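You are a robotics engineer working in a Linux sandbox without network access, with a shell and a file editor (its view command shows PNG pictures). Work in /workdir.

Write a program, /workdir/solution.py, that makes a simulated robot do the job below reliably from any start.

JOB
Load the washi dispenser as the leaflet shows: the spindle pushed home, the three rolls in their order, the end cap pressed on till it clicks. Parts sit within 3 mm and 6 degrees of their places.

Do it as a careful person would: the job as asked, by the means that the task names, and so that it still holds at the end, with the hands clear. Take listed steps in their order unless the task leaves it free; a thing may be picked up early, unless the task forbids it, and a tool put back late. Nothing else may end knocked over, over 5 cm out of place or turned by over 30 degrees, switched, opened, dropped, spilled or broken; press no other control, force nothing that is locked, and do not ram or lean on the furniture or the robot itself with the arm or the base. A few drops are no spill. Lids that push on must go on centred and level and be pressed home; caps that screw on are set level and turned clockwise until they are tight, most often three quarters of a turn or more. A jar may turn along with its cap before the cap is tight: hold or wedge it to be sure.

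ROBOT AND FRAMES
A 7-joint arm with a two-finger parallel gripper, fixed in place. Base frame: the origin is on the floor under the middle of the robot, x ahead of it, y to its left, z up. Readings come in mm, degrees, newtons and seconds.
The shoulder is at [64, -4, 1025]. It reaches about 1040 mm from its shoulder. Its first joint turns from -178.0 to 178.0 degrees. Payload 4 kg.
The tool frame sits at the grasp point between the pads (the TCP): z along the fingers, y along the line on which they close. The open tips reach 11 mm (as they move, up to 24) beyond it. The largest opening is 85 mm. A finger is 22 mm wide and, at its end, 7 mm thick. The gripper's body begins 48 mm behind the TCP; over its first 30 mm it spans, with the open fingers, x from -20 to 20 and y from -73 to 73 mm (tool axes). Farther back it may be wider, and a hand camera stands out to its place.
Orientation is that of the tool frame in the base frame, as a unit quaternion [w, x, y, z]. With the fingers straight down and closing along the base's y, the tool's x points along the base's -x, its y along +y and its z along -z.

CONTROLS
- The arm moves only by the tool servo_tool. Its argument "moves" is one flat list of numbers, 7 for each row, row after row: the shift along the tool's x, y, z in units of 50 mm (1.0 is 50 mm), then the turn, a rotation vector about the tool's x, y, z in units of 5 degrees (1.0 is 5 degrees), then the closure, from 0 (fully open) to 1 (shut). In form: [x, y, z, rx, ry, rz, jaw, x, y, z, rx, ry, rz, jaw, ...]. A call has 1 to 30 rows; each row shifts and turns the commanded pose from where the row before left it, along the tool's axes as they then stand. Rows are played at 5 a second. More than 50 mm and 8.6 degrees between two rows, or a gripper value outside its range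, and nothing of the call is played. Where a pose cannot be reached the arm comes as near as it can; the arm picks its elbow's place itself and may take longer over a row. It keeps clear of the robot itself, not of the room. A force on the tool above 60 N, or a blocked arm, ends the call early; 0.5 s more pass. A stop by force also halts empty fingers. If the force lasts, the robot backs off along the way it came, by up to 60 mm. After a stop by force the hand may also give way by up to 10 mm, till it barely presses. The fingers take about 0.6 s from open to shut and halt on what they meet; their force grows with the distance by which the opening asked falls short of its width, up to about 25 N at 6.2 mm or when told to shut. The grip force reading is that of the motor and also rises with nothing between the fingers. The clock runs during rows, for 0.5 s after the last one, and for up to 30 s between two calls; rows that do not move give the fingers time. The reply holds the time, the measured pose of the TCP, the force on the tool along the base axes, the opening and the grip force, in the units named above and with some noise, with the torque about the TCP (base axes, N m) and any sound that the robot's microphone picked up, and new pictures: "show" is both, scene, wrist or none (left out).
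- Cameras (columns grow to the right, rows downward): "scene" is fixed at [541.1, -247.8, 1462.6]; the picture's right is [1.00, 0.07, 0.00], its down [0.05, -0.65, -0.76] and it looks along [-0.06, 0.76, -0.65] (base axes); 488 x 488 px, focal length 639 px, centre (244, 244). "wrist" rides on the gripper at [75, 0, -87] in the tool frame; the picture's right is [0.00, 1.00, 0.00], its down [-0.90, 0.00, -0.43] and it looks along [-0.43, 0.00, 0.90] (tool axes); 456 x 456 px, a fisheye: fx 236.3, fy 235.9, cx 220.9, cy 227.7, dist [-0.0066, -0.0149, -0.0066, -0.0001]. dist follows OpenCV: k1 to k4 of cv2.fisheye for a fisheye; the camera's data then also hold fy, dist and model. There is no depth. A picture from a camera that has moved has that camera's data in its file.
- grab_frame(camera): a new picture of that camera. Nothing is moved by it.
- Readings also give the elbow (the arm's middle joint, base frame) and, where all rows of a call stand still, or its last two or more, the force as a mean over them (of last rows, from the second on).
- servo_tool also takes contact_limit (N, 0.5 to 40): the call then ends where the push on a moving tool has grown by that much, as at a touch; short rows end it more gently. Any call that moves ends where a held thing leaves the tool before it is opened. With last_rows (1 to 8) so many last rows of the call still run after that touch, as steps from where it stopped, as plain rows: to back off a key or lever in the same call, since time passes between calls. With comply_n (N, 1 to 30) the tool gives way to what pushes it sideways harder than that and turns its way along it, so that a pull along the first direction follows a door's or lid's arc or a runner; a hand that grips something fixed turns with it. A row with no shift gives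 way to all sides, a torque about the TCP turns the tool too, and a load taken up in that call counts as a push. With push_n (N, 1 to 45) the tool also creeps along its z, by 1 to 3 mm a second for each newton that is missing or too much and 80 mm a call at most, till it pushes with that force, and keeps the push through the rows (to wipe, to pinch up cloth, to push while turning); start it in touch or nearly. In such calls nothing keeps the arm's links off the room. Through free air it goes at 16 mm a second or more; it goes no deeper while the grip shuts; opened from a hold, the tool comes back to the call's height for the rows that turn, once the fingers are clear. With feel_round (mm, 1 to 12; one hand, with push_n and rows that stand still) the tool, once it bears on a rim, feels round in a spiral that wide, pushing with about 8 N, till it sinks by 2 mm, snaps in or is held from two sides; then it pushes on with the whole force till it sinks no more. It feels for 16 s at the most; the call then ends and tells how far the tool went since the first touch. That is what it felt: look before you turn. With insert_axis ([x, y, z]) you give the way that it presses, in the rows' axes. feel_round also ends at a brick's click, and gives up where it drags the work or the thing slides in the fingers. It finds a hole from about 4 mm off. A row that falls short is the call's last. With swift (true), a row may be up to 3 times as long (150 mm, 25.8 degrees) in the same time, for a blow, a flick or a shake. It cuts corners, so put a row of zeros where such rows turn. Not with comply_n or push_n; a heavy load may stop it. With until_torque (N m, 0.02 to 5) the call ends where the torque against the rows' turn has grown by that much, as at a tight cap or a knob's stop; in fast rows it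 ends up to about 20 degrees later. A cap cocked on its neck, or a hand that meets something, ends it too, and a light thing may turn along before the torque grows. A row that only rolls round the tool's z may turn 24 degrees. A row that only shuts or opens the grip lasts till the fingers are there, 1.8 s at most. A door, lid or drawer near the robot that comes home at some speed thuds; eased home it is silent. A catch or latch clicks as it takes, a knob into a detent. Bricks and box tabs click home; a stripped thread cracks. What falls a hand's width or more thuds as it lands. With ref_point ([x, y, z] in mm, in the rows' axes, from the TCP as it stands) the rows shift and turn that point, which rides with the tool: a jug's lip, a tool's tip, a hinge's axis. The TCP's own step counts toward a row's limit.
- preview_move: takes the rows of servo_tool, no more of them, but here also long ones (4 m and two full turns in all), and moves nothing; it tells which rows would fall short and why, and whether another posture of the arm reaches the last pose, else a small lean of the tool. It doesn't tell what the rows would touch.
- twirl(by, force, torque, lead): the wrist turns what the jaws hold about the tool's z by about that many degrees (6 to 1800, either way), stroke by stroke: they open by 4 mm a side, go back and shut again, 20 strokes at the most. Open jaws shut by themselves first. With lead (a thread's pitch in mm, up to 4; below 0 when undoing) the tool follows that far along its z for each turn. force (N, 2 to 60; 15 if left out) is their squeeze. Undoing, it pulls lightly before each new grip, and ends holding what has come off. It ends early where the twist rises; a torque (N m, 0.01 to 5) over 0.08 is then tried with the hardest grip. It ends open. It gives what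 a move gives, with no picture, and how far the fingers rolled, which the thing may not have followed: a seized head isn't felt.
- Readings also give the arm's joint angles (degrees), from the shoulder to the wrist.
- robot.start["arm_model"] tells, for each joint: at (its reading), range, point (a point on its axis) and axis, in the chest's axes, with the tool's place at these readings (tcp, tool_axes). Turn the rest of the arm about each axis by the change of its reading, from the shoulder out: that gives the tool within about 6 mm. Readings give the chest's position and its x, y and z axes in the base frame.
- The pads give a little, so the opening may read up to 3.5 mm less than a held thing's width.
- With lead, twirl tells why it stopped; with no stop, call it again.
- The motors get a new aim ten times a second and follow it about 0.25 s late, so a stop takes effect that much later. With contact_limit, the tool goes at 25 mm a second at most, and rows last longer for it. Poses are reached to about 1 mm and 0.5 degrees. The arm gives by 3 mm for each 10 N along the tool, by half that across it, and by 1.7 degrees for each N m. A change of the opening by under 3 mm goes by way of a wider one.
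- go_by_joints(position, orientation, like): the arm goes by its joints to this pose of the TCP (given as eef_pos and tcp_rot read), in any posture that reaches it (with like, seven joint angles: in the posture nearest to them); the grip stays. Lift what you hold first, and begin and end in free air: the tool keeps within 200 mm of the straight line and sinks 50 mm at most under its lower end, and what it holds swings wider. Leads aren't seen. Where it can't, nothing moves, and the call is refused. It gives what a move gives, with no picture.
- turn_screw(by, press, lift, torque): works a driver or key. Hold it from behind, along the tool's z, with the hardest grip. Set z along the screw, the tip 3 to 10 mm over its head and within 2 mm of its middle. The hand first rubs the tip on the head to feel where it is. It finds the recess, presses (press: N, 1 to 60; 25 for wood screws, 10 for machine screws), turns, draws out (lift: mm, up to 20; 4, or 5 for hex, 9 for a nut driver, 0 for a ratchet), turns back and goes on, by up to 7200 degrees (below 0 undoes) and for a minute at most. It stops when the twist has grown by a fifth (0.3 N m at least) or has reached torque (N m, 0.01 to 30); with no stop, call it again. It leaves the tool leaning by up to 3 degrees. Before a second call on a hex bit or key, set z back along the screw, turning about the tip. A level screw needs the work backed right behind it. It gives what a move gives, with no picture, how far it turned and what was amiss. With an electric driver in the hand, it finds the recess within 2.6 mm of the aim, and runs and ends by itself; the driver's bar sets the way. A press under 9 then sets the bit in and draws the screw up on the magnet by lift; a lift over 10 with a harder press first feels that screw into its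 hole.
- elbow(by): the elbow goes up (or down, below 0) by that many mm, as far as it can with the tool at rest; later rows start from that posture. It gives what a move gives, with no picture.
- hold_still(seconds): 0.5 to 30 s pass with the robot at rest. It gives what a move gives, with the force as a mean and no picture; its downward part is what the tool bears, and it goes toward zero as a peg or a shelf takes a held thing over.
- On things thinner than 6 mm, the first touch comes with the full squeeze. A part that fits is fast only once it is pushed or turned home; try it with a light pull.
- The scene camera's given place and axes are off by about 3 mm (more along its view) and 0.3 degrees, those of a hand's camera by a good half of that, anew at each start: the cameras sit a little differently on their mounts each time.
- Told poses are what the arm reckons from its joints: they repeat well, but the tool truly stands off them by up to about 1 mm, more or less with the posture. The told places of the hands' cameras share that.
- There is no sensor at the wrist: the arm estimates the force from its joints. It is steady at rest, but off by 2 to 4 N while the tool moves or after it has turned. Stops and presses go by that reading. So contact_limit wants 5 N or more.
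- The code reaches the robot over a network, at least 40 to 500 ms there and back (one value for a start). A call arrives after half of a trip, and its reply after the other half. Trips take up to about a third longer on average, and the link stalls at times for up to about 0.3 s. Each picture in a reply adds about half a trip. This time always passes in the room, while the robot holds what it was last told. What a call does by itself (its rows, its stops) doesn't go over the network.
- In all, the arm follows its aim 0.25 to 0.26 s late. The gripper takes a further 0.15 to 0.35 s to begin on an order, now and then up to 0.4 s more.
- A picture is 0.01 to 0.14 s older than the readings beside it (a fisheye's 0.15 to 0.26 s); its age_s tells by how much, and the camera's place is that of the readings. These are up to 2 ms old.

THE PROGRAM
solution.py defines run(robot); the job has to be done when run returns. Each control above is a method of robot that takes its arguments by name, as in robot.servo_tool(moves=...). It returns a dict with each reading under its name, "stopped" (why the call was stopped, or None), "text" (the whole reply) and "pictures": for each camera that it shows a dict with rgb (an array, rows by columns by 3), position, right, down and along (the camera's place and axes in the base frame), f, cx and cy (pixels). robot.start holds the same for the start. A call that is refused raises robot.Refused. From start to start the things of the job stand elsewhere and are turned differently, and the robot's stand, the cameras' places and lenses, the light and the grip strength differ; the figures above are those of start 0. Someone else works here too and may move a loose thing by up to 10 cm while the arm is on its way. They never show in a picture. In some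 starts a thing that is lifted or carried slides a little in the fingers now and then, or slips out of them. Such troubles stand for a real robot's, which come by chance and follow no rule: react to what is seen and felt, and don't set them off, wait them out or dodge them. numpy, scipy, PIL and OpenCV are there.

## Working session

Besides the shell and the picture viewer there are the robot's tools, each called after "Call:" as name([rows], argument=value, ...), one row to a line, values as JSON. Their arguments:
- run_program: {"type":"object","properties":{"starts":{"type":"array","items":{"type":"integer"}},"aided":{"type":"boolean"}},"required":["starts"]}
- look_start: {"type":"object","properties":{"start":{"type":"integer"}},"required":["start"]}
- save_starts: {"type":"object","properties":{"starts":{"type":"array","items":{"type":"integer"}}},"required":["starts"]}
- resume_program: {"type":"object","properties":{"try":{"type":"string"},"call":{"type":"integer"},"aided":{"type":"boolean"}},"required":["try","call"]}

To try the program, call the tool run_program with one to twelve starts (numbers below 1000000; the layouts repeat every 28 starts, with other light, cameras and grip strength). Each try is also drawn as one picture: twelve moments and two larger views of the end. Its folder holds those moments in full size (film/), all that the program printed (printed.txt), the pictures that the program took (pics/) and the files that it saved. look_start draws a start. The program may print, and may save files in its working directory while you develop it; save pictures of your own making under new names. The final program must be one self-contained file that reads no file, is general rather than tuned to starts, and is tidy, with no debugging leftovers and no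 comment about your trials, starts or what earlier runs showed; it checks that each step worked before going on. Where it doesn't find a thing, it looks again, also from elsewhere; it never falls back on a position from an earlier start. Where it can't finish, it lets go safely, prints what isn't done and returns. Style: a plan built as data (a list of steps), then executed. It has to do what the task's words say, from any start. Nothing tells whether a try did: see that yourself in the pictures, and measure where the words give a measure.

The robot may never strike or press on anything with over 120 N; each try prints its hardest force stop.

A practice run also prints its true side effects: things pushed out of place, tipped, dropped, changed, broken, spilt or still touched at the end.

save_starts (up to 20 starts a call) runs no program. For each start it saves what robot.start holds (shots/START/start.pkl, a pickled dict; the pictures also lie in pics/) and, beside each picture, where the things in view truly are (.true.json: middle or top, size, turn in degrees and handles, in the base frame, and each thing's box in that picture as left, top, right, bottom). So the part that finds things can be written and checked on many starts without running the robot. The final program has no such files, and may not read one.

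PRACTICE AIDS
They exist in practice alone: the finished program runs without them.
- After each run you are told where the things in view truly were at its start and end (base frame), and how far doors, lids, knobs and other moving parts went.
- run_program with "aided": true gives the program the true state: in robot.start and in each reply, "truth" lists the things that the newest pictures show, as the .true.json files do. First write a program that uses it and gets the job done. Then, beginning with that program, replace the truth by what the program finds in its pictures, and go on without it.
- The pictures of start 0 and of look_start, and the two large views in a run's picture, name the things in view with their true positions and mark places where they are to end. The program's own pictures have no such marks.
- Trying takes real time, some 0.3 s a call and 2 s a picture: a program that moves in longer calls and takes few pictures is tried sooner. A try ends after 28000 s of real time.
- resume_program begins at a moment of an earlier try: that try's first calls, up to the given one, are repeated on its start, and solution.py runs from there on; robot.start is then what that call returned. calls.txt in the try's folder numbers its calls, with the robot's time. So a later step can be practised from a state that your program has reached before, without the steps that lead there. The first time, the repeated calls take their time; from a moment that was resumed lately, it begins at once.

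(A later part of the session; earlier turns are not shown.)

Call:
run_program(starts=[13,3,6,7], aided=true)

```text
start 13: the program ran to its end; ended at 327 s after 162 calls; force stops 0; side effects: none; picture: runs/016_start13/film.png
truly, at the start (base frame, mm): washi dispenser middle [398.0, 432.0, 780.0], turned -97.0 degrees; wooden spindle middle [685.0, 122.0, 760.0], turned 22.0 degrees; pink washi roll middle [580.0, 307.0, 767.0], turned -113.0 degrees; green washi roll middle [547.0, 167.0, 767.0], turned 36.0 degrees; purple washi roll middle [514.0, 212.0, 767.0], turned 36.0 degrees; end cap middle [630.0, 284.0, 767.0], turned 67.0 degrees; roll rest middle [531.0, 190.0, 745.0], turned -54.0 degrees; roll rest middle [605.0, 295.0, 745.0], turned -23.0 degrees; spindle rest middle [688.0, 117.0, 745.0], turned -68.0 degrees; leaflet middle [600.0, 489.0, 883.0], turned -45.0 degrees
truly, at the end (base frame, mm): washi dispenser middle [398.0, 432.0, 780.0], turned -97.0 degrees; wooden spindle middle [411.0, 437.0, 797.0], turned 23.0 degrees; pink washi roll middle [412.0, 447.0, 797.0], turned 3.0 degrees; green washi roll middle [410.0, 432.0, 796.0], turned 26.0 degrees; purple washi roll middle [409.0, 417.0, 795.0], turned 21.0 degrees; end cap middle [406.0, 399.0, 796.0], turned 166.0 degrees; knurled end knob middle [296.0, 571.0, 758.0], turned -135.0 degrees; purple bead middle [257.0, 531.0, 757.0], turned -45.0 degrees; green bead middle [264.0, 603.0, 757.0], turned -45.0 degrees; gold spacer middle [224.0, 564.0, 754.0], turned -45.0 degrees; bead board middle [244.0, 583.0, 748.0], turned -45.0 degrees; heart bead middle [192.0, 596.0, 760.0], turned -45.0 degrees; gold spacer middle [231.0, 636.0, 754.0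], turned -45.0 degrees; leaflet middle [600.0, 489.0, 883.0], turned -45.0 degrees; marble pen holder middle [148.0, 700.0, 762.0], turned -45.0 degrees; leaflet middle [292.0, 844.0, 883.0], turned -45.0 degrees
The dispenser is loaded.

start 3: the program ran to its end; ended at 328 s after 186 calls; force stops 0; side effects: none; picture: runs/016_start3/film.png
truly, at the start (base frame, mm): washi dispenser middle [427.0, 545.0, 780.0], turned 141.0 degrees; wooden spindle middle [741.0, 174.0, 760.0], turned 59.0 degrees; pink washi roll middle [597.0, 408.0, 767.0], turned -148.0 degrees; green washi roll middle [597.0, 230.0, 767.0], turned 66.0 degrees; purple washi roll middle [546.0, 252.0, 767.0], turned 66.0 degrees; end cap middle [624.0, 360.0, 767.0], turned 31.0 degrees; purple bead middle [292.0, 566.0, 757.0], turned -45.0 degrees; knurled end knob middle [332.0, 606.0, 758.0], turned -135.0 degrees; gold spacer middle [259.0, 599.0, 754.0], turned -45.0 degrees; roll rest middle [572.0, 242.0, 745.0], turned -24.0 degrees
truly, at the end (base frame, mm): washi dispenser middle [427.0, 545.0, 780.0], turned 141.0 degrees; wooden spindle middle [424.0, 531.0, 797.0], turned -109.0 degrees; pink washi roll middle [432.0, 525.0, 797.0], turned -123.0 degrees; green washi roll middle [420.0, 534.0, 796.0], turned 40.0 degrees; purple washi roll middle [408.0, 543.0, 796.0], turned 17.0 degrees; end cap middle [395.0, 554.0, 796.0], turned 43.0 degrees; purple bead middle [292.0, 566.0, 757.0], turned -45.0 degrees; knurled end knob middle [332.0, 606.0, 758.0], turned -135.0 degrees; leaflet middle [638.0, 557.0, 883.0], turned -44.0 degrees; gold spacer middle [259.0, 599.0, 754.0], turned -45.0 degrees; green bead middle [299.0, 639.0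, 757.0], turned -45.0 degrees; roll rest middle [611.0, 384.0, 745.0], turned -59.0 degrees; bead board middle [279.0, 619.0, 748.0], turned -45.0 degrees; heart bead middle [227.0, 631.0, 760.0], turned -45.0 degrees; gold spacer middle [266.0, 671.0, 754.0], turned -45.0 degrees; roll rest middle [572.0, 242.0, 745.0], turned -24.0 degrees
end cap: it is 3.1 mm off its place
The dispenser is loaded.

start 6: the program ran to its end; ended at 300 s after 168 calls; force stops 0; side effects: none; picture: runs/016_start6/film.png
truly, at the start (base frame, mm): washi dispenser middle [483.0, 323.0, 780.0], turned -67.0 degrees; wooden spindle middle [820.0, 111.0, 760.0], turned 40.0 degrees; pink washi roll middle [595.0, 243.0, 767.0], turned -138.0 degrees; green washi roll middle [675.0, 80.0, 767.0], turned 47.0 degrees; purple washi roll middle [635.0, 117.0, 767.0], turned 47.0 degrees; end cap middle [630.0, 201.0, 767.0], turned 41.0 degrees; heart bead middle [298.0, 490.0, 760.0], turned -45.0 degrees; gold spacer middle [330.0, 457.0, 754.0], turned -45.0 degrees; purple bead middle [363.0, 425.0, 757.0], turned -45.0 degrees; bead board middle [350.0, 477.0, 748.0], turned -45.0 degrees; green bead middle [370.0, 497.0, 757.0], turned -45.0 degrees; knurled end knob middle [402.0, 465.0, 758.0], turned -135.0 degrees; gold spacer middle [337.0, 530.0, 754.0], turned -45.0 degrees; marble pen holder middle [255.0, 594.0, 762.0], turned -45.0 degrees; leaflet middle [399.0, 738.0, 883.0], turned -45.0 degrees; pen barrel middle [130.0, 697.0, 761.0], turned 135.0 degrees
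truly, at the end (base frame, mm): washi dispenser middle [483.0, 323.0, 780.0], turned -66.0 degrees; wooden spindle middle [492.0, 334.0, 797.0], turned -163.0 degrees; pink washi roll middle [487.0, 343.0, 797.0], turned 111.0 degrees; green washi roll middle [493.0, 329.0, 796.0], turned 34.0 degrees; purple washi roll middle [500.0, 315.0, 795.0], turned 43.0 degrees; end cap middle [507.0, 299.0, 796.0], turned -168.0 degrees; roll rest middle [613.0, 222.0, 745.0], turned -49.0 degrees; purple bead middle [363.0, 425.0, 757.0], turned -45.0 degrees; knurled end knob middle [402.0, 465.0, 758.0], turned -135.0 degrees; leaflet middle [687.0, 398.0, 883.0], turned -48.0 degrees; gold spacer middle [330.0, 457.0, 754.0], turned -45.0 degrees; bead board middle [350.0, 477.0, 748.0], turned -45.0 degrees; green bead middle [370.0, 497.0, 757.0], turned -45.0 degrees; roll rest middle [655.0, 99.0, 745.0], turned -42.0 degrees; heart bead middle [298.0, 490.0, 760.0], turned -45.0 degrees; gold spacer middle [337.0, 530.0, 754.0], turned -45.0 degrees
The dispenser is loaded.

start 7: the program ran to its end; ended at 301 s after 168 calls; force stops 0; side effects: none; picture: runs/016_start7/film.png
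truly, at the start (base frame, mm): washi dispenser middle [438.0, 378.0, 780.0], turned 104.0 degrees; wooden spindle middle [694.0, 68.0, 760.0], turned 35.0 degrees; pink washi roll middle [536.0, 280.0, 767.0], turned -135.0 degrees; green washi roll middle [544.0, 140.0, 767.0], turned 62.0 degrees; purple washi roll middle [496.0, 165.0, 767.0], turned 62.0 degrees; end cap middle [573.0, 240.0, 767.0], turned 44.0 degrees; diary middle [656.0, -428.0, 1184.0], turned -135.0 degrees; diary middle [629.0, -454.0, 1180.0], turned -135.0 degrees; roll rest middle [520.0, 153.0, 745.0], turned -28.0 degrees; spindle rest middle [698.0, 63.0, 745.0], turned -55.0 degrees
truly, at the end (base frame, mm): washi dispenser middle [437.0, 375.0, 780.0], turned 106.0 degrees; wooden spindle middle [427.0, 365.0, 797.0], turned -52.0 degrees; pink washi roll middle [430.0, 355.0, 796.0], turned -52.0 degrees; green washi roll middle [426.0, 370.0, 796.0], turned 1.0 degrees; purple washi roll middle [422.0, 385.0, 796.0], turned 0.0 degrees; end cap middle [417.0, 401.0, 796.0], turned 7.0 degrees; purple bead middle [257.0, 460.0, 757.0], turned -45.0 degrees; roll rest middle [555.0, 260.0, 745.0], turned -46.0 degrees; knurled end knob middle [296.0, 500.0, 758.0], turned -135.0 degrees; roll rest middle [519.0, 151.0, 745.0], turned -28.0 degrees; leaflet middle [603.0, 462.0, 883.0], turned -45.0 degrees; gold spacer middle [224.0, 493.0, 754.0], turned -45.0 degrees; green bead middle [264.0, 533.0, 757.0], turned -45.0 degrees; bead board middle [244.0, 513.0, 748.0], turned -45.0 degrees; heart bead middle [192.0, 525.0, 760.0], turned -45.0 degrees; gold spacer middle [231.0, 565.0, 754.0], turned -45.0 degrees
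The dispenser is loaded.
```

```bash
cd /workdir; ls; ls runs; cat build.sh; wc -l src/*; cat dev/hook.py
```

```text
build.sh
dev
pics
runs
shots
solution.py
src
src_v1
start0
v
003_start2
004_start15
005_start15
006_start19
007_start13
008_start28
008_start29
008_start30
008_start31
008_start32
008_start33
008_start34
008_start35
008_start36
008_start37
008_start38
008_start41
009_start0
009_start13
010_start0
010_start13
010_start19
010_start26
011_start0
012_start0
013_start0
014_start1
014_start13
014_start2
014_start3
014_start4
014_start5
015_start4
016_start13
016_start3
016_start6
016_start7
#!/bin/sh
cd /workdir; if [ "$1" = final ]; then cat src/*.py > solution.py; else cat src/*.py dev/hook.py > solution.py; fi; python -c "import solution"
  294 src/a_geom.py
  332 src/b_vision.py
  142 src/c_arm.py
  514 src/d_task.py
 1282 total


# ======== dev hooks
import pickle, sys, time, traceback
np.set_printoptions(precision=1, suppress=True, linewidth=200)
_LOG=[];_TR={};_TXT=[];_L=[None]
NAMES={DISPENSER:'washi dispenser',SPINDLE:'wooden spindle',PINK:'pink washi roll',GREEN:'green washi roll',PURPLE:'purple washi roll',CAP:'end cap'}
def _say(*a): _TXT.append(('%5.1f '%_L[0].arm.reply['time_s'] if _L[0] else '')+' '.join(str(x) for x in a))
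def _rel(sh):
    d=_TR.get('washi dispenser');t=_TR.get(NAMES[sh])
    if not d or not t: return None
    H=axis_pose(np.array(d['centre'])-25.7*heading(d['yaw'])+12.5*heading(d['yaw']+90)+Z*18,heading(d['yaw']))
    return carry(inverse(H),np.array(t['centre'],float))-X*18*(sh is SPINDLE)
_note=Arm.note
def _note2(s,r):
    _note(s,r)
    for t in r.get('truth') or []: _TR[t['name']]=t
    if r.get('stopped') or r.get('heard'): _say('   stop:',str(r.get('stopped'))[:70],r.get('heard',''),np.array(r['force']))
Arm.note=_note2
_look=Arm.look
def _look2(s):
    v=_look(s);f=sys._getframe(2);L=_L[0]
    _LOG.append(dict(tag=f.f_code.co_name,cam='wrist',pic=s.reply['pictures']['wrist'],p=s.pose[:3,3],R=s.pose[:3,:3],w=s.width,truth=dict(_TR),q=s.reply['joint angles'],shift=s.camera_shift,t=s.reply['time_s'],
        held=L.held and L.held.shape.name,in_hand=L.in_hand,poses={k.name:p for k,p in L.poses.items()},n=len(L.loaded)))
    v.k=len(_LOG)-1
    return v
Arm.look=_look2
_fw=fit_widely
def fit_widely(shape,views,guess,*a,**k):
    p,s=_fw(shape,views,guess,*a,**k);who=sys._getframe(1).f_code.co_name
    if who=='look': _say('#%d inhand'%views[-1].k,shape.name,carry(inverse(views[0].tool),p[:3,3]),'pitch %.1f sup %.2f w %.1f'%(np.degrees(np.arcsin(p[:3,0]@views[0].tool[:3,2])),s,_L[0].arm.width))
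    else: _say('#%d %s'%(views[-1].k,who),shape.name,len(views),p[:3,3],'yaw %.1f moved %.1f sup %.2f rate %.2f col %.2f'%(bearing(p[:3,0]),np.linalg.norm(p[:3,3]-guess[:3,3]),s,rate_in_all(shape,views,p,*a[2:3]),colour_match(shape,views,p,*a[2:3])))
    return p,s
_search=search
def search(shape,views,*a,**k):
    r=_search(shape,views,*a,**k);_say('#%d search'%views[-1].k,shape.name,' '.join('%.2f%s'%(x,p[:3,3].round().astype(int)) for x,p in r[:3]));return r
def _wrap(cls,name,post):
    f=getattr(cls,name)
    def g(s,*a,**k):
        r=f(s,*a,**k);post(s,r,*a);return r
    setattr(cls,name,g)
_wrap(Loader,'seat_for',lambda s,r,st,v:st.shape is SPINDLE or _say('  seat',carry(inverse(s.poses[DISPENSER]),r[:3,3]),turn_between(s.poses[DISPENSER],r)))
_wrap(Loader,'pick',lambda s,r,st:_say('PICKED',st.shape.name,'sense %+d'%np.sign(s.in_hand[0,0]),'tilt %.0f'%angle_between(s.arm.pose[:3,2],-Z),'pred',np.array(wrist_joints(s.arm.pose)).round(),'w',s.arm.width,'q',np.array(s.arm.reply['joint angles']).round()))
_wrap(Loader,'slide',lambda s,r,seat,goal:_say('  slid to %.1f:'%goal,(inverse(seat)@s.arm.pose@s.in_hand)[:3,3]))
_wrap(Loader,'inspect',lambda s,r,st:_say('INSPECT',st.shape.name,r is not None and carry(inverse(s.poses[DISPENSER]),r[:3,3]),'true',_rel(st.shape),'q',np.array(s.arm.reply['joint angles']).round()))
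_press=Loader.press
def _press2(s,seat):
    p=s.arm.pose[:3,3].copy();n=len(s.arm.sounds);_press(s,seat);_say('PRESS calls',len(s.arm.sounds)-n,'went',(s.arm.pose[:3,3]-p)@seat[:3,:3],s.clicked())
Loader.press=_press2
_wrap(Loader,'survey',lambda s,r:_say('table %.1f %.0f %.0f %.0f'%(bearing(s.table.inward),s.table.front,s.table.back,s.table.end),s.arm.camera_shift))
_wrap(Loader,'set_down',lambda s,r:_say('SETDOWN',s.arm.pose[:3,3],'tilt %.0f'%angle_between(s.arm.pose[:3,2],-Z),'q',np.array(s.arm.reply['joint angles']).round()))
_init=Loader.__init__
def _init2(s,r): _init(s,r);_L[0]=s
Loader.__init__=_init2
_print=print
def print(*a): _print(*a);_say('PRINT',*a)
_run=run
def run(robot):
    _LOG.clear();_TR.clear();_TXT.clear();t=time.process_time()
    try: _run(robot)
    except Exception: _print('\n'.join(l[:150] for l in traceback.format_exc().split('\n')[-9:]))
    finally:
        _say('cpu %.0f'%(time.process_time()-t),[_rel(s.shape) for s in PLAN])
        pickle.dump(_LOG,open('log.pkl','wb'));open('dev.txt','w').write('\n'.join(_TXT)+'\n')
```

```bash
cd /workdir; cat src/a_geom.py src/b_vision.py
```

```text
"""Load the washi dispenser: spindle, pink, green and purple roll, end cap.

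Lengths are in mm and angles in degrees; a pose is a 4 x 4 matrix. Each part has its axis along
its own x, which points away from the dispenser's tower once the part is in place. The
dispenser's frame sits in the mouth of its socket, so that every place is a point on its x axis.
"""
from dataclasses import dataclass, field
from functools import cached_property
from itertools import product

import cv2
import numpy as np
from scipy.spatial import KDTree
from scipy.spatial.transform import Rotation

X, Y, Z = np.eye(3)
TABLE = 740.0  # height of the table top


class Trouble(Exception):
    """A step did not go as planned."""


# ---------------------------------------------------------------- poses

def unit(v):
    return v / (np.linalg.norm(v, axis=-1, keepdims=True) + 1e-12)


def level(v):
    """The horizontal direction of v."""
    return unit(v * (1, 1, 0))


def heading(angle):
    return np.array([np.cos(np.radians(angle)), np.sin(np.radians(angle)), 0.0])


def bearing(v):
    return np.degrees(np.arctan2(v[1], v[0]))


def wrap(angle):
    return (angle + 180) % 360 - 180


def turn(rotation_vector):
    return Rotation.from_rotvec(rotation_vector, degrees=True).as_matrix()


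def turn_between(a, b):
    """The rotation vector, in the axes of pose a, that leads to the axes of pose b."""
    return Rotation.from_matrix(a[:3, :3].T @ b[:3, :3]).as_rotvec(degrees=True)


def make_pose(position=(0, 0, 0), axes=np.eye(3)):
    pose = np.eye(4)
    pose[:3, :3], pose[:3, 3] = axes, position
    return pose


def axis_pose(position, axis, up=Z):
    """A pose with its x along axis and its z as near to up as may be."""
    side = unit(np.cross(up + 1e-6 * X, axis))
    return make_pose(position, np.column_stack([axis, side, np.cross(axis, side)]))


def nudge(six):
    """The pose that a shift (three numbers) and a rotation vector (three more) stand for."""
    return make_pose(six[:3], turn(six[3:]))


def shifted(pose, by):
    return make_pose(pose[:3, 3] + by, pose[:3, :3])


def carry(pose, points):
    return points @ pose[:3, :3].T + pose[:3, 3]


def angle_between(a, b):
    return np.degrees(np.arccos(np.clip(unit(a) @ unit(b), -1, 1)))


def alike(a, b, distance, angle):
    """Whether two poses differ by less than this in place and in the direction of their x axes."""
    return np.linalg.norm(a[:3, 3] - b[:3, 3]) < distance and angle_between(a[:3, 0], b[:3, 0]) < angle


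inverse = np.linalg.inv
HALF_TURN = make_pose(axes=turn(180 * Z))


# ---------------------------------------------------------------- shapes

def line(a, b, spacing):
    """Points along a straight edge, and the edge's direction at each."""
    a, b = np.array(a, float), np.array(b, float)
    count = max(2, int(np.linalg.norm(b - a) / spacing))
    points = a + (b - a) * ((np.arange(count) + 1) / (count + 1))[:, None]
    return points, np.tile(unit(b - a), (count, 1))


def circle(x, radius, arc=(0, 360), spacing=2.0):
    """Points along a circle round the x axis, and its direction at each."""
    count = int(np.radians(arc[1] - arc[0]) * radius / spacing)
    a = np.radians(arc[0] + (arc[1] - arc[0]) * (np.arange(count) + 0.5) / count)
    return (np.column_stack([np.full(count, x), radius * np.cos(a), radius * np.sin(a)]),
            np.column_stack([0 * a, -np.sin(a), np.cos(a)]))


def slab(start, step, low, high):
    """Where rays enter and leave the space between two planes."""
    step = np.where(np.abs(step) < 1e-9, 1e-9, step)
    a, b = (low - start) / step, (high - start) / step
    return np.minimum(a, b), np.maximum(a, b)


SKIN = 0.3  # solids hide what lies deeper in or behind them than this


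@dataclass
class Block:
    low: tuple
    high: tuple
    rounding: float = 0.0  # radius of its edges

    def distance(self, points):
        return np.linalg.norm(points - np.clip(points, self.low, self.high), axis=1)

    def flanks(self, eye):
        """The lines on the level, rounded edges that bound the block as seen from eye."""
        lines, core = [], np.array([self.low, self.high]) + self.rounding * np.array([[1], [-1]])
        for along, across in ((0, 1), (1, 0)) if self.rounding else ():
            for side, storey in ((0, 0), (0, 1), (1, 0), (1, 1)):
                ends = core.copy()
                ends[:, across], ends[:, 2] = core[side, across], core[storey, 2]
                normal = unit(np.cross(eye - ends[0], np.eye(3)[along]))
                normal *= np.sign(normal[2] * (storey - 0.5))
                if normal[across] * (side - 0.5) > 0:
                    lines.append(line(*(ends + self.rounding * normal), 2.5))
        return lines

    def hides(self, points, eye):
        skin = SKIN + 0.3 * self.rounding
        enter, leave = slab(points, eye - points, np.add(self.low, skin), np.subtract(self.high, skin))
        return np.maximum(enter.max(1), 0) < np.minimum(leave.min(1), 1)

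    def edges(self, spacing, along=(0, 1, 2)):
        ends = np.array([self.low, self.high], float)
        corners = [np.array([i, j, k]) for i in (0, 1) for j in (0, 1) for k in (0, 1)]
        return [line(ends[c, range(3)], ends[c + np.eye(3, dtype=int)[axis], range(3)], spacing)
                for axis in along for c in corners if not c[axis]]


@dataclass
class Rod:
    """A cylinder round the x axis, with a through bore or without."""
    x0: float
    x1: float
    radius: float
    bore: float = 0.0

    def distance(self, points):
        return np.hypot(points[:, 0] - np.clip(points[:, 0], self.x0, self.x1),
                        np.maximum(np.hypot(points[:, 1], points[:, 2]) - self.radius, 0))

    def hides(self, points, eye):
        step = eye - points
        enter, leave = slab(points[:, 0], step[:, 0], self.x0 + SKIN, self.x1 - SKIN)
        enter, leave = np.maximum(enter, 0), np.minimum(leave, 1)
        p, d = points[:, 1:], step[:, 1:]
        nearest = np.clip(-(p * d).sum(1) / ((d * d).sum(1) + 1e-9), enter, leave)
        near, first, last = (np.linalg.norm(p + d * t[:, None], axis=1) for t in (nearest, enter, leave))
        return (enter < leave) & (near < self.radius - SKIN) & (np.maximum(first, last) > self.bore)

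    def flanks(self, eye):
        """The two straight lines that bound the rod as seen from eye."""
        distance = np.hypot(eye[1], eye[2])
        if distance < 1.5 * self.radius:
            return []
        angles = np.arctan2(eye[2], eye[1]) + np.array([1, -1]) * np.arccos(self.radius / distance)
        return [line((self.x0, y, z), (self.x1, y, z), 2.0)
                for y, z in self.radius * np.column_stack([np.cos(angles), np.sin(angles)])]

    def skin(self):
        """Points spread over the rod's side."""
        count = max(2, int((self.x1 - self.x0) / 6))
        return np.vstack([circle(x, self.radius, spacing=4.0)[0]
                          for x in np.linspace(self.x0 + 2.5, self.x1 - 2.5, count)])


@dataclass(eq=False)
class Shape:
    name: str
    solids: list
    edges: list                                  # (points, directions) of each sharp edge
    patches: dict = field(default_factory=dict)  # colour: points on the surface that have it
    shading: float = 0.6                         # weight of brightness, beside hue, in its edges
    mark: tuple = ()                             # colour, middle and size of the spot to search for
    lies: list = field(default_factory=list)     # (axis, height) for each way that it may lie

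    def hides(self, points, eye):
        return np.any([solid.hides(points, eye) for solid in self.solids], axis=0)

    def distance(self, points):
        return min(solid.distance(points).min() for solid in self.solids)

    def outline(self, eye):
        """The edge points that face eye (given in the shape's frame), and their directions."""
        edges = self.edges + [flank for solid in self.solids for flank in solid.flanks(eye)]
        points, directions = (np.vstack(part) for part in zip(*edges))
        seen = ~self.hides(points, eye)
        return points[seen], directions[seen]


def grid(xs, ys, zs):
    return np.stack(np.meshgrid(xs, ys, zs), -1).reshape(-1, 3).astype(float)


def any_heading(heights, step, span=360):
    return [(heading(angle), height) for height in heights for angle in range(0, span, step)]


def disc_lies(span):
    """A roll or the cap stands on a rest or the table, or lies flat there or on the dispenser."""
    return any_heading((27, 19), 15, span) + [(Z, height) for height in (7.5, 17, 26.5)]


def roll_shape(colour):
    body = Rod(-7.5, 7.5, 18.9, bore=12.7)
    rims = [circle(x, r) for x in (-7.5, 7.5) for r in (18.9, 13.9)]
    faces = [circle(x, 16.3, spacing=4.0)[0] for x in (-7.5, 7.5)]
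    return Shape(f"{colour} roll", [body], rims, {colour: np.vstack([body.skin(), *faces])}, 0.15,
                 (colour, (0, 0, 0), 8), disc_lies(180))


def cap_shape():
    body, crown = Rod(-7.2, 5.5, 18.87), Rod(5.0, 7.4, 16.9)
    rims = [circle(-7.0, 18.87), circle(5.5, 18.87), circle(7.4, 16.9), circle(-7.5, 5.4, spacing=1.2)]
    faces = [circle(x, 13.0, spacing=8.0)[0] for x in (-7.5, 7.5)]
    return Shape("end cap", [body, crown], rims, {"pale": np.vstack([body.skin(), *faces])}, 0.6,
                 ("white", (0, 0, 8), 7), disc_lies(360))


def spindle_shape():
    tenon, body, peg = Rod(-19.4, 0.5, 7.9), Rod(-0.1, 46.0, 11.9), Rod(45.5, 55.3, 4.95)
    rims = [circle(-19.4, 7.75), circle(-0.1, 11.85), circle(46.0, 11.9), circle(55.3, 4.95, spacing=1.5)]
    return Shape("spindle", [tenon, body, peg], rims, {"wood": np.vstack([tenon.skin(), body.skin()])}, 0.4,
                 ("wood", (22, 0, -4), 16), any_heading((20, 12), 8))


def dispenser_shape():
    top = -38.4
    base = Block((-30.0, -65.4, -57.2), (81.0, 40.3, top), rounding=4.0)
    blade = Block((0.8, -61.2, top), (56.1, -57.6, -22.8))
    post = Block((-24.8, -19.5, top - 1), (0.0, 19.5, -10.0))
    head = Rod(-24.8, 0.0, 22.0)
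    rims = [circle(-24.8, 22.0, (-20, 200)), circle(0.0, 22.0, (-20, 200)), circle(0.0, 8.1, spacing=1.5)]
    colours = {"plain": np.vstack([grid(range(-20, 75, 15), range(-48, 35, 15), [top]), head.skin()]),
               "pink": grid(range(4, 55, 4), [-60.5, -58.3], [-22.8])}
    return Shape("dispenser", [base, blade, post, head], blade.edges(2.5, (0, 2)) + rims, colours, 0.6,
                 ("pink", (28.5, -59.4, -26), 12), any_heading((58,), 6))


def finger_tip(width):
    """How far the finger tips reach beyond the TCP at this opening."""
    return 11 + 57 * (np.sqrt(1 - (0.656 - (85 - width) / 114) ** 2) - 0.755)


def hand_shape(width):
    """The gripper in the tool frame; its edges are the pads' outlines against the room."""
    tip, half = finger_tip(width), width / 2 + 0.2
    solids, edges = [Block((-20, -45, -80), (20, 45, -48)), Block((-37, -45, -140), (37, 45, -68))], []
    for side in (1, -1):
        def block(x, y0, y1, z0, z1):
            return Block((-x, min(side * y0, side * y1), z0), (x, max(side * y0, side * y1), z1))
        solids += [block(11, half, half + 7, tip - 38, tip), block(11, half + 6, half + 16, tip - 40, tip - 15),
                   block(14, half, 75, tip - 55, tip - 38), block(19, 0.5 * half + 5, 75, -80, tip - 54)]
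        y = side * half
        edges += [line((-10, y, tip), (6, y, tip), 1.0), line((-11, y, tip - 1), (-11, y, tip - 30), 1.5)]
    return Shape("hand", solids, edges)


def hand_points(width):
    """Points on the gripper, its camera and the wrist, for keeping them clear of things."""
    blocks = [*hand_shape(width).solids, Block((45, -20, -120), (98, 20, -80)), Block((-60, -28, -135), (0, 28, -85))]
    wrist = [Block((-46, -48, -180), (85, 48, -138)), Block((-46, -46, -350), (46, 46, -180))]
    return np.vstack([points for group, spacing in ((blocks, 12), (wrist, 25)) for block in group
                      for points, _ in block.edges(spacing)] + [grid(*zip(b.low, b.high)) for b in blocks])


DISPENSER, SPINDLE, CAP = dispenser_shape(), spindle_shape(), cap_shape()
PINK, GREEN, PURPLE = (roll_shape(colour) for colour in ("pink", "green", "purple"))


# ---------------------------------------------------------------- pictures

HUES = {"pink": (0.42, 0.12), "green": (-0.26, -0.19), "purple": (0.19, 0.36), "wood": (0.19, -0.31)}
EDGE_BINS = 8
MAP_CELL = 4.0
PICTURE = 456  # side of the hand camera's picture, in pixels


def sample(image, pixels):
    """The image's values at pixels of any array shape, interpolated."""
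    where = pixels.reshape(-1, pixels.shape[-2], 2).astype(np.float32)
    values = cv2.remap(image, where, None, cv2.INTER_LINEAR, borderMode=cv2.BORDER_REPLICATE)
    return values.reshape(pixels.shape[:-1] + image.shape[2:])


class View:
    """A picture of the hand camera, with the pose and the opening of the hand that took it."""

    def __init__(self, picture, tool, width, camera_shift=np.zeros(3)):
        self.rgb = picture["rgb"].astype(np.float32)
        self.tool, self.hand = tool, hand_shape(width)
        self.covers = [(self.hand, tool)]  # what rides with the camera and hides the room
        self.edge_cache = {}
        axes = Rotation.from_matrix(np.column_stack([picture[k] for k in ("right", "down", "along")]))
        self.axes = axes.as_matrix()
        self.eye = picture["position"] + tool[:3, :3] @ camera_shift
        self.focal = np.array([picture["f"], picture["fy"]])
        self.centre = np.array([picture["cx"], picture["cy"]])
        self.lens = np.append(np.array(picture["dist"])[::-1], 1)

    def project(self, points):
        q = (points - self.eye) @ self.axes
        radius = np.hypot(q[:, 0], q[:, 1]) + 1e-9
        angle = np.arctan2(radius, q[:, 2])
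        return self.centre + self.focal * q[:, :2] * (angle * np.polyval(self.lens, angle ** 2) / radius)[:, None]

    def on_plane(self, pixels, height):
        """Where the rays of these pixels meet a level plane; far away if they don't."""
        q = (pixels - self.centre) / self.focal
        radius = np.hypot(q[:, 0], q[:, 1]) + 1e-9
        angle = radius
        for _ in range(4):
            angle = radius / np.polyval(self.lens, np.minimum(angle, 1.2) ** 2)
        rays = np.column_stack([q * (np.sin(angle) / radius)[:, None], np.cos(angle)]) @ self.axes.T
        return self.eye + rays * ((height - self.eye[2]) / np.minimum(rays[:, 2], -1e-3))[:, None]

    def shows(self, points, others=()):
        """Which points lie in the picture, hidden neither by the hand nor by others (shape, pose)."""
        pixels = self.project(points)
        seen = (np.linalg.norm(pixels - self.centre, axis=1) < 225) & (np.abs(pixels - 227.5) < 220).all(1)
        for shape, pose in [*self.covers, *others]:
            back = inverse(pose)
            seen &= ~shape.hides(carry(back, points), carry(back, self.eye))
        return seen

    def outline(self, shape, pose, others=()):
        """A shape's visible edge points (own frame), their pixels and normals, and the share in view."""
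        points, directions = shape.outline(carry(inverse(pose), self.eye))
        seen = self.shows(carry(pose, points), others)
        points, directions = points[seen], directions[seen]
        pixels = self.project(carry(pose, points))
        along = unit(self.project(carry(pose, points + 0.1 * directions)) - pixels)
        return points, pixels, along[:, ::-1] * (-1, 1), seen.mean()

    def patches(self, shape, pose, others=()):
        """Each colour of a shape that is in view, with the pixels that should have it."""
        for colour, points in shape.patches.items():
            points = carry(pose, points[~shape.hides(points, carry(inverse(pose), self.eye))])
            points = points[self.shows(points, others)]
            if len(points):
                yield colour, self.project(points)

    @cached_property
    def grey(self):
        """The colour of the table: that of the even, pale areas that fill most of the picture."""
        smooth = cv2.GaussianBlur(self.rgb, (0, 0), 1.5)[30:300:3, 60:400:3].reshape(-1, 3) + 4
        hue = np.log(smooth[:, [0, 2]] / smooth[:, [1]])
        pale = smooth[(np.abs(hue) < 0.22).all(1) & (smooth.mean(1) > 45) & (smooth.max(1) < 250)]
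        return np.median(pale / pale.mean(1, keepdims=True), axis=0) * np.percentile(pale.mean(1), 35)

    @cached_property
    def channels(self):
        """Brightness and two opponent colours, in units of the table's brightness."""
        r, g, b = np.moveaxis(self.rgb / self.grey.astype(np.float32), 2, 0)
        return np.dstack([(r + g + b) / 3, r - g, b - (r + g) / 2])

    @cached_property
    def colours(self):
        """For each colour, how surely each pixel has it (0 to 1)."""
        logs = np.log((cv2.GaussianBlur(self.rgb, (0, 0), 0.8) + 6) / (self.grey + 6)).astype(np.float32)
        hue, light = logs[..., [0, 2]] - logs[..., [1]], logs.mean(2)
        strength = np.linalg.norm(hue, axis=2) + 1e-6
        pale = np.clip((0.3 - strength) / 0.1, 0, 1)
        around = cv2.medianBlur(np.clip(light * 80 + 160, 0, 255).astype(np.uint8), 101) / np.float32(80) - 2
        rough = np.hypot(*np.gradient(cv2.GaussianBlur(light, (0, 0), 1.5)))
        maps = {"pale": pale * np.clip((light + 1.0) / 0.4, 0, 1),
                "white": pale * np.clip((light - around) / 0.3, 0, 1),
                "plain": pale * np.clip(1.5 - rough / 0.02, 0, 1)}
        for name, wanted in HUES.items():
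            likeness = np.clip((hue @ unit(np.array(wanted)) / strength - 0.84) / 0.09, 0, 1)
            maps[name] = (likeness * np.clip((strength - 0.1) / 0.1, 0, 1)).astype(np.float32)
        return maps

    def edge_image(self, shading):
        return self.channels * np.float32([shading, 1, 1])

    def edge_maps(self, shading):
        """For each direction, how clear an edge across it is near each pixel (0 to 1)."""
        if shading in self.edge_cache:
            return self.edge_cache[shading]
        image = cv2.GaussianBlur(self.edge_image(shading), (0, 0), 0.9)
        dy, dx = np.gradient(image, axis=(0, 1))
        whole = np.sqrt((dx ** 2 + dy ** 2).sum(2)) + 1e-6
        maps = []
        for angle in np.arange(EDGE_BINS) * np.pi / EDGE_BINS:
            across = np.linalg.norm(dx * np.cos(angle) + dy * np.sin(angle), axis=2)
            maps.append((across / whole) ** 6 * across ** 2 / (across ** 2 + 0.022 ** 2))
        return self.edge_cache.setdefault(shading, np.array(maps, np.float32))


# ---------------------------------------------------------------- fitting shapes to pictures

def nearest_edges(image, pixels, normals, reach):
    """How far along each normal the clearest edge within reach lies, and whether there is one."""
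    pitch = 0.25
    steps = np.arange(-reach - 2.5, reach + 2.6, pitch)
    across = pixels[:, None] + normals[:, None] * steps[:, None]
    along = (normals[:, ::-1] * (1, -1))[:, None]
    profile = np.mean([sample(image, across + k * along) for k in (-1.2, 0, 1.2)], axis=0)
    offsets = np.arange(-8, 9) * pitch
    kernel = offsets * np.exp(-0.5 * (offsets / 0.7) ** 2)
    slope = np.linalg.norm(cv2.filter2D(profile, -1, kernel[None] / (kernel @ offsets)), axis=2)
    left, middle, right = slope[:, :-2], slope[:, 1:-1], slope[:, 2:]
    steps = steps[1:-1]
    peaks = (middle > left) & (middle >= right) & (np.abs(steps) <= reach) & (middle > 0.012)
    best = np.where(peaks, np.sqrt(middle) * np.exp(-(steps / reach) ** 2), 0).argmax(1)
    a, b, c, found = (v[np.arange(len(best)), best] for v in (left, middle, right, peaks))
    return steps[best] + pitch * np.clip(0.5 * (a - c) / (a - 2 * b + c - 1e-9), -1, 1), found


def fit(shape, views, guess, spread, others=(), reach=5.0):
    """Move a guessed pose till the shape's edges lie on those of the pictures.

    spread says how far off the guess may be, along and about the shape's own axes. Returns the
    pose and its support: the share of its visible edges that the pictures show.
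    """
    six = np.zeros(6)
    prior = np.diag(1 / np.square(spread))
    images = [view.edge_image(shape.shading) for view in views]
    support = 0.0
    for band in np.append(np.geomspace(reach, 1.5, 6), [1.5, 1.5]):
        pose = guess @ nudge(six)
        slopes, misses, count = [], [], 0
        for view, image in zip(views, images):
            points, pixels, normals, _ = view.outline(shape, pose, others)
            if len(points) < 8:
                continue
            offsets, found = nearest_edges(image, pixels, normals, band)
            moved = [view.project(carry(guess @ nudge(six + 0.01 * e), points)) for e in np.eye(6)]
            slopes.append(np.column_stack([((m - pixels) * normals).sum(1) / 0.01 for m in moved])[found])
            misses.append(offsets[found])
            count += len(points)
        if not count:
            return pose, 0.0
        slopes, misses, step = np.vstack(slopes), np.concatenate(misses), np.zeros(6)
        for _ in range(4):
            weighted = slopes.T / (1 + ((misses - slopes @ step) / (0.35 * band)) ** 2)
            step = np.linalg.solve(weighted @ slopes + prior, weighted @ misses - prior @ six)
        six = six + step
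        support = (np.abs(misses - slopes @ step) < 0.8).sum() / count
    return guess @ nudge(six), support


def turned_to_its_hole(pose, view):
    """The cap's pose, turned round if need be, so that the hole lies on its inner face."""
    eye = carry(inverse(pose), view.eye)
    if abs(unit(eye)[0]) < 0.3:
        return pose
    middle, ring = (sample(view.channels[..., 0], view.project(carry(pose, circle(np.sign(eye[0]) * 7.3, r)[0]))).mean()
                    for r in (3.0, 10.0))
    return pose if (middle < 0.85 * ring) == (eye[0] < 0) else pose @ HALF_TURN


# ---------------------------------------------------------------- searching pictures

def rate(shape, view, pose, others=(), radius=0, least_share=0.5):
    """How well a pose matches a picture's edges and colours (None if it is out of view).

    The pose may be shifted by up to radius pixels; the best rating and its pose are returned.
    """
    _, pixels, normals, share = view.outline(shape, pose, others)
    if share < least_share:
        return None, pose
    shifts = grid(range(-radius, radius + 1), range(-radius, radius + 1), [0])[:, :2].astype(int)

    def spots(at):
        at = np.clip(np.rint(at).astype(int), radius, PICTURE - 1 - radius)
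        return (at @ (1, PICTURE))[:, None] + shifts @ (1, PICTURE)

    bins = np.rint(np.arctan2(normals[:, 1], normals[:, 0]) / np.pi * EDGE_BINS).astype(int) % EDGE_BINS
    rating = view.edge_maps(shape.shading).take(bins[:, None] * PICTURE ** 2 + spots(pixels)).mean(0)
    for colour, pixels in view.patches(shape, pose, others):
        rating = rating * np.sqrt(view.colours[colour].take(spots(pixels)).mean(0))
    best = rating.argmax()
    pixel = view.project(pose[None, :3, 3]) + shifts[best]
    return rating[best], make_pose(view.on_plane(pixel, pose[2, 3])[0], pose[:3, :3])


def rate_in_all(shape, views, pose, others=()):
    """The mean rating over the pictures that have the pose in view; a single one counts for less."""
    ratings = [r for r, _ in (rate(shape, view, pose, others, 1, 0.4) for view in views) if r is not None]
    return sum(ratings) / (len(ratings) + (0.15 if len(ratings) < len(views) else 0))


def fit_widely(shape, views, guess, spread, span, others=()):
    """Like fit, for a guess that may be off by up to span; colours that don't match halve the support."""
    steps = [step * np.arange(-(most // step), most // step + 1) for most, step in zip(span, (4, 4, 4, 10, 10, 10))]
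    starts = [guess @ nudge(np.array(six, float)) for six in product(*steps)]
    starts.sort(key=lambda start: -(rate(shape, views[-1], start, others, 2, 0.15)[0] or 0))

    def refined(start):
        pose, support = fit(shape, views, start, spread, others)
        return pose, support * (1 if colour_match(shape, views, pose, others) > 0.25 else 0.5)

    return refined(max(map(refined, [guess] + starts[:5]), key=lambda hit: hit[1])[0])


def colour_match(shape, views, pose, others=()):
    """The share of a shape's visible surface that has the right colour in the pictures."""
    shares = [sample(view.colours[colour], pixels).mean()
              for view in views for colour, pixels in view.patches(shape, pose, others)]
    return np.mean(shares) if shares else 0.0


def top_view(views, colour, height):
    """A map of a colour on a level plane, from all pictures together, and the place of each cell."""
    xs, ys = np.arange(100, 1000, MAP_CELL), np.arange(-350, 850, MAP_CELL)
    points = grid(xs, ys, [height])
    total, weight = np.zeros(len(points)), np.full(len(points), 1e-20)
    for view in views:
        distance = np.linalg.norm(points - view.eye, axis=1)
        near = np.flatnonzero(distance < 2.2 * (view.eye[2] - height))
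        near = near[view.shows(points[near])]
        columns, rows = np.rint(view.project(points[near])).astype(int).T
        total[near] += view.colours[colour][rows, columns] / distance[near] ** 4
        weight[near] += 1 / distance[near] ** 4
    return (total / weight).reshape(len(ys), len(xs)), points


class Table:
    """The table top, from its front edge to the foot of the leaflets that lean on the wall."""

    def __init__(self, views):
        image, points = top_view(views, "plain", TABLE)
        bare = cv2.morphologyEx(np.uint8(image > 0.85), cv2.MORPH_OPEN, np.ones((4, 4)))
        _, labels = cv2.connectedComponents(bare, connectivity=4)
        areas = np.bincount(labels[labels > 0], minlength=2)
        points = points[(areas > 0.3 * areas.max())[labels].ravel()]
        if len(points) < 1000:
            raise Trouble("the table is not to be seen")

        def front_edge(angle):
            """The clearest line across this direction that has a band of bare table behind it."""
            counts = np.histogram(points @ heading(angle), np.arange(200, 1100, 5))[0]
            rise = (counts[3:-40] - counts[:-43]) * np.convolve(counts, np.ones(40), "valid")[4:]
            return rise.max(), angle, 205 + 5 * rise.argmax()

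        _, angle, self.front = max(map(front_edge, np.arange(0, 90, 0.5)))
        self.inward, self.along = heading(angle), heading(angle + 90)
        points = points[points @ self.inward > self.front]
        counts = np.histogram(points @ self.inward, self.front + np.arange(0, 400, 10))[0]
        self.back = self.front + 10 * (20 + (counts[17:-3] - counts[20:]).argmax())
        self.end = np.percentile(points[points @ self.inward < self.front + 120] @ self.along, 0.5)
        self.map_clutter(views)

    def map_clutter(self, views):
        """Note which spots of the table top are not bare."""
        image, points = top_view(views, "plain", TABLE)
        points = points[cv2.morphologyEx(np.uint8(image < 0.5), cv2.MORPH_OPEN, np.ones((2, 2))).ravel() > 0]
        self.clutter = points[self.bears(points) & (points @ self.inward > self.front + 15)]

    def bears(self, points):
        depth = points @ self.inward
        return (depth > self.front) & (depth < self.back + 10) & (points @ self.along > self.end - 40)

    def clearance(self, points):
        """How far the points keep from the leaflets and the wall behind them."""
        return (self.back + np.minimum(0.27 * (points[:, 2] - TABLE), 75) - points @ self.inward).min()

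    def middle(self, near, height):
        """The point over the table's middle line that is nearest to another."""
        return self.along * (near @ self.along) + self.inward * (0.6 * self.front + 0.4 * self.back) + Z * height


def lying(pose):
    """Whether a part's axis is far from level."""
    return abs(pose[2, 0]) > 0.35


def spots_of_colour(views, table, colour, height, size):
    """The spots of a colour and size on the table, the clearest first."""
    image, points = top_view(views, colour, height)
    spots = (cv2.GaussianBlur(image, (0, 0), size / MAP_CELL)
             - 0.8 * cv2.GaussianBlur(image, (0, 0), 2.2 * size / MAP_CELL))
    peaks = np.flatnonzero((spots > 0.03) & (spots == cv2.dilate(spots, np.ones((7, 7)))))
    peaks = peaks[table.bears(points[peaks])]
    return points[peaks[np.argsort(-spots.take(peaks))]]


def search(shape, views, table, others=()):
    """The likeliest poses of a shape in the pictures, each with its rating, the best first."""
    colour, middle, size = shape.mark
    hints = []
    for spot in spots_of_colour(views, table, colour, TABLE + shape.lies[0][1] + middle[2], size)[:10]:
        view = min(views, key=lambda v: np.linalg.norm(v.project(spot[None]) - v.centre + (0, 50))
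                   + 500 * ~v.shows(spot[None])[0])
        radius = int((7 + size / 3) * view.focal[0] / np.linalg.norm(spot - view.eye))
        for axis, height in shape.lies:
            pose = axis_pose(view.on_plane(view.project(spot[None]), TABLE + height + middle[2])[0], axis)
            hints.append(rate(shape, view, shifted(pose, -pose[:3, :3] @ middle), others, radius))
    hints = sorted((hint for hint in hints if hint[0]), key=lambda hint: -hint[0])
    tried, found = [], []
    for rating, pose in hints:
        if len(tried) == 6 or rating < 0.5 * hints[0][0]:
            break
        if not any(alike(pose, other, 7, 25) for other in tried):
            tried.append(pose)
            pose, _ = fit(shape, views, pose, (5, 5, 3, 0.01, 6 if lying(pose) else 0.5, 6), others)
            found.append((rate_in_all(shape, views, pose, others), pose))
    return sorted(found, key=lambda hit: -hit[0])
```

```bash
cd /workdir; cat src/c_arm.py
```

```text
# ---------------------------------------------------------------- the arm

SHOULDER = np.array([62.0, -4.0, 1025.0])
UPPER_ARM, FOREARM = 421.0, 314.0
WRIST = 309.5           # from the wrist's middle to the TCP
REACH = 715.0           # of the wrist from the shoulder, with the elbow still bent
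CARRY = TABLE + 135     # height of the TCP at which a held part clears everything on the table
OPEN = 85.0


def hand_down(position, yaw):
    return axis_pose(position, heading(yaw), -Z)


def overreach(tool):
    return np.linalg.norm(carry(tool, -WRIST * Z) - SHOULDER) - REACH


def within_reach(tool):
    """The pose, leaned towards the robot as far as the arm needs."""
    hinge = np.cross(level(tool[:3, 3]), Z)
    leaned = [make_pose(tool[:3, 3], turn(lean * hinge) @ tool[:3, :3]) for lean in range(0, 40, 2)]
    return next((pose for pose in leaned if overreach(pose) <= 0), leaned[-1])


def wrist_joints(tool):
    """What the last three joints read at this pose if the elbow is up."""
    way = carry(tool, -WRIST * Z) - SHOULDER
    span = np.clip(np.linalg.norm(way), 150, 730)
    elbow_axis = np.cross(Z, level(way))
    drop = np.degrees(np.arccos((span ** 2 + FOREARM ** 2 - UPPER_ARM ** 2) / (2 * span * FOREARM)))
    forearm = turn(drop * elbow_axis) @ unit(way)
    wrist_axis = unit(np.cross(forearm, tool[:3, 2]))
    return (angle_between(elbow_axis, wrist_axis), angle_between(forearm, tool[:3, 2]),
            bearing(np.cross(tool[:3, 2], wrist_axis) @ tool[:3, :3]))


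def wrist_angle(tool):
    return wrist_joints(tool)[2]


def awkwardness(tool):
    """Nought if the arm takes this pose with all its joints well within their ranges."""
    twist, bend, roll = wrist_joints(tool)
    return (5 * max(0, overreach(tool), -390 - overreach(tool)) + max(0, twist - 80)
            + 4 * max(0, 20 - bend, bend - 103) + 0.5 * max(0, abs(roll) - 160))


def backed(tool, distance):
    return tool @ make_pose(-distance * Z)


class Arm:
    """Moves the tool to poses. Rows count from the commanded pose, which is kept as the aim."""

    def __init__(self, robot):
        self.robot = robot
        self.opening = OPEN
        self.camera_shift = np.zeros(3)
        self.sounds = []
        self.note(robot.start)
        self.aim = self.pose

    def note(self, reply):
        w, x, y, z = reply["tcp_rot"]
        self.pose = make_pose(reply["eef_pos"], Rotation.from_quat([x, y, z, w]).as_matrix())
        self.width, self.wrist = reply["width"], reply["joint angles"][-1]
        self.sounds.append(str(reply.get("heard", "")))
        self.reply = reply

    def play(self, poses, **options):
        """One call, with a row for each pose; tells whether it ran to its end."""
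        moves = []
        for last, pose in zip([self.aim, *poses], poses):
            moves += [*carry(inverse(last), pose[:3, 3]) / 50, *turn_between(last, pose) / 5,
                      1 - self.opening / OPEN]
        try:
            self.note(self.robot.servo_tool(moves=[float(number) for number in moves], **options))
        except self.robot.Refused as refusal:
            raise Trouble(f"a move was refused ({refusal})") from refusal
        arrived = not self.reply["stopped"] and alike(self.pose, poses[-1], 15, 6)
        self.aim = poses[-1] if arrived else self.pose
        return arrived

    def move(self, *targets, stride=30.0, **options):
        """Go through the targets on straight lines; tells whether nothing stopped the arm."""
        poses = [self.aim]
        for target in targets:
            start = poses[-1]
            six = np.append(carry(inverse(start), target[:3, 3]), turn_between(start, target))
            count = int(max(np.linalg.norm(six[:3]) / stride, np.linalg.norm(six[3:]) / 8)) + 1
            poses += [start @ nudge(six * (k + 1) / count) for k in range(count)]
        return all(self.play(poses[k:k + 30], **options) for k in range(1, len(poses), 30))

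    def go(self, *targets, **options):
        """A move through free air."""
        if not self.move(*targets, **options):
            raise Trouble(f"the arm did not get there ({self.reply['stopped'] or 'out of reach'})")

    def settle(self, target, **options):
        """Go to a pose near by, and make up for what the joints' friction leaves of the way."""
        for _ in range(3):
            miss = target[:3, 3] - self.pose[:3, 3]
            if np.linalg.norm(miss) < 0.4 and np.linalg.norm(turn_between(self.aim, target)) < 0.5:
                break
            if not self.move(make_pose(self.aim[:3, 3] + miss, target[:3, :3]), stride=3, **options):
                break

    def travel(self, target, table=None):
        """Go by way of the carrying height; a long turn is made over the middle of the table."""
        first, last = (within_reach(shifted(pose, Z * max(0, CARRY - pose[2, 3]))) for pose in (self.aim, target))
        here = self.wrist + wrap(wrist_angle(first) - self.wrist)
        there = wrist_angle(last)
        if abs(there) > 170:
            there = min(there, there - 360 * np.sign(there), key=lambda angle: abs(angle - here))
        way = []
        if abs(there - here) > 45:
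            a, b = (table.middle(pose[:3, 3], pose[2, 3]) if table else pose[:3, 3] for pose in (first, last))
            for share in np.linspace(0, 1, 5):
                place = a + share * (b - a)
                way.append(within_reach(hand_down(place, bearing(place - SHOULDER) + here + share * (there - here))))
        self.go(first, *way, last, target)

    def grip(self, opening):
        self.opening = opening
        self.play([self.aim] * 3)

    def look(self):
        self.play([self.aim] * 2, show="wrist")
        return View(self.reply["pictures"]["wrist"], self.pose, self.width, self.camera_shift)

    def calibrate(self, views):
        """Learn how the camera sits on its mount from where the open fingers show in its pictures."""
        fits = [(view, *fit(view.hand, [view], view.tool, (3, 3, 3, 0.01, 0.01, 0.01), reach=7)) for view in views]
        shifts = [carry(inverse(pose), view.tool[:3, 3]) for view, pose, support in fits if support > 0.6]
        if shifts:
            shift = np.median(shifts, axis=0)
            self.camera_shift = self.camera_shift + shift
            for view in views:
                view.eye = view.eye + view.tool[:3, :3] @ shift
```

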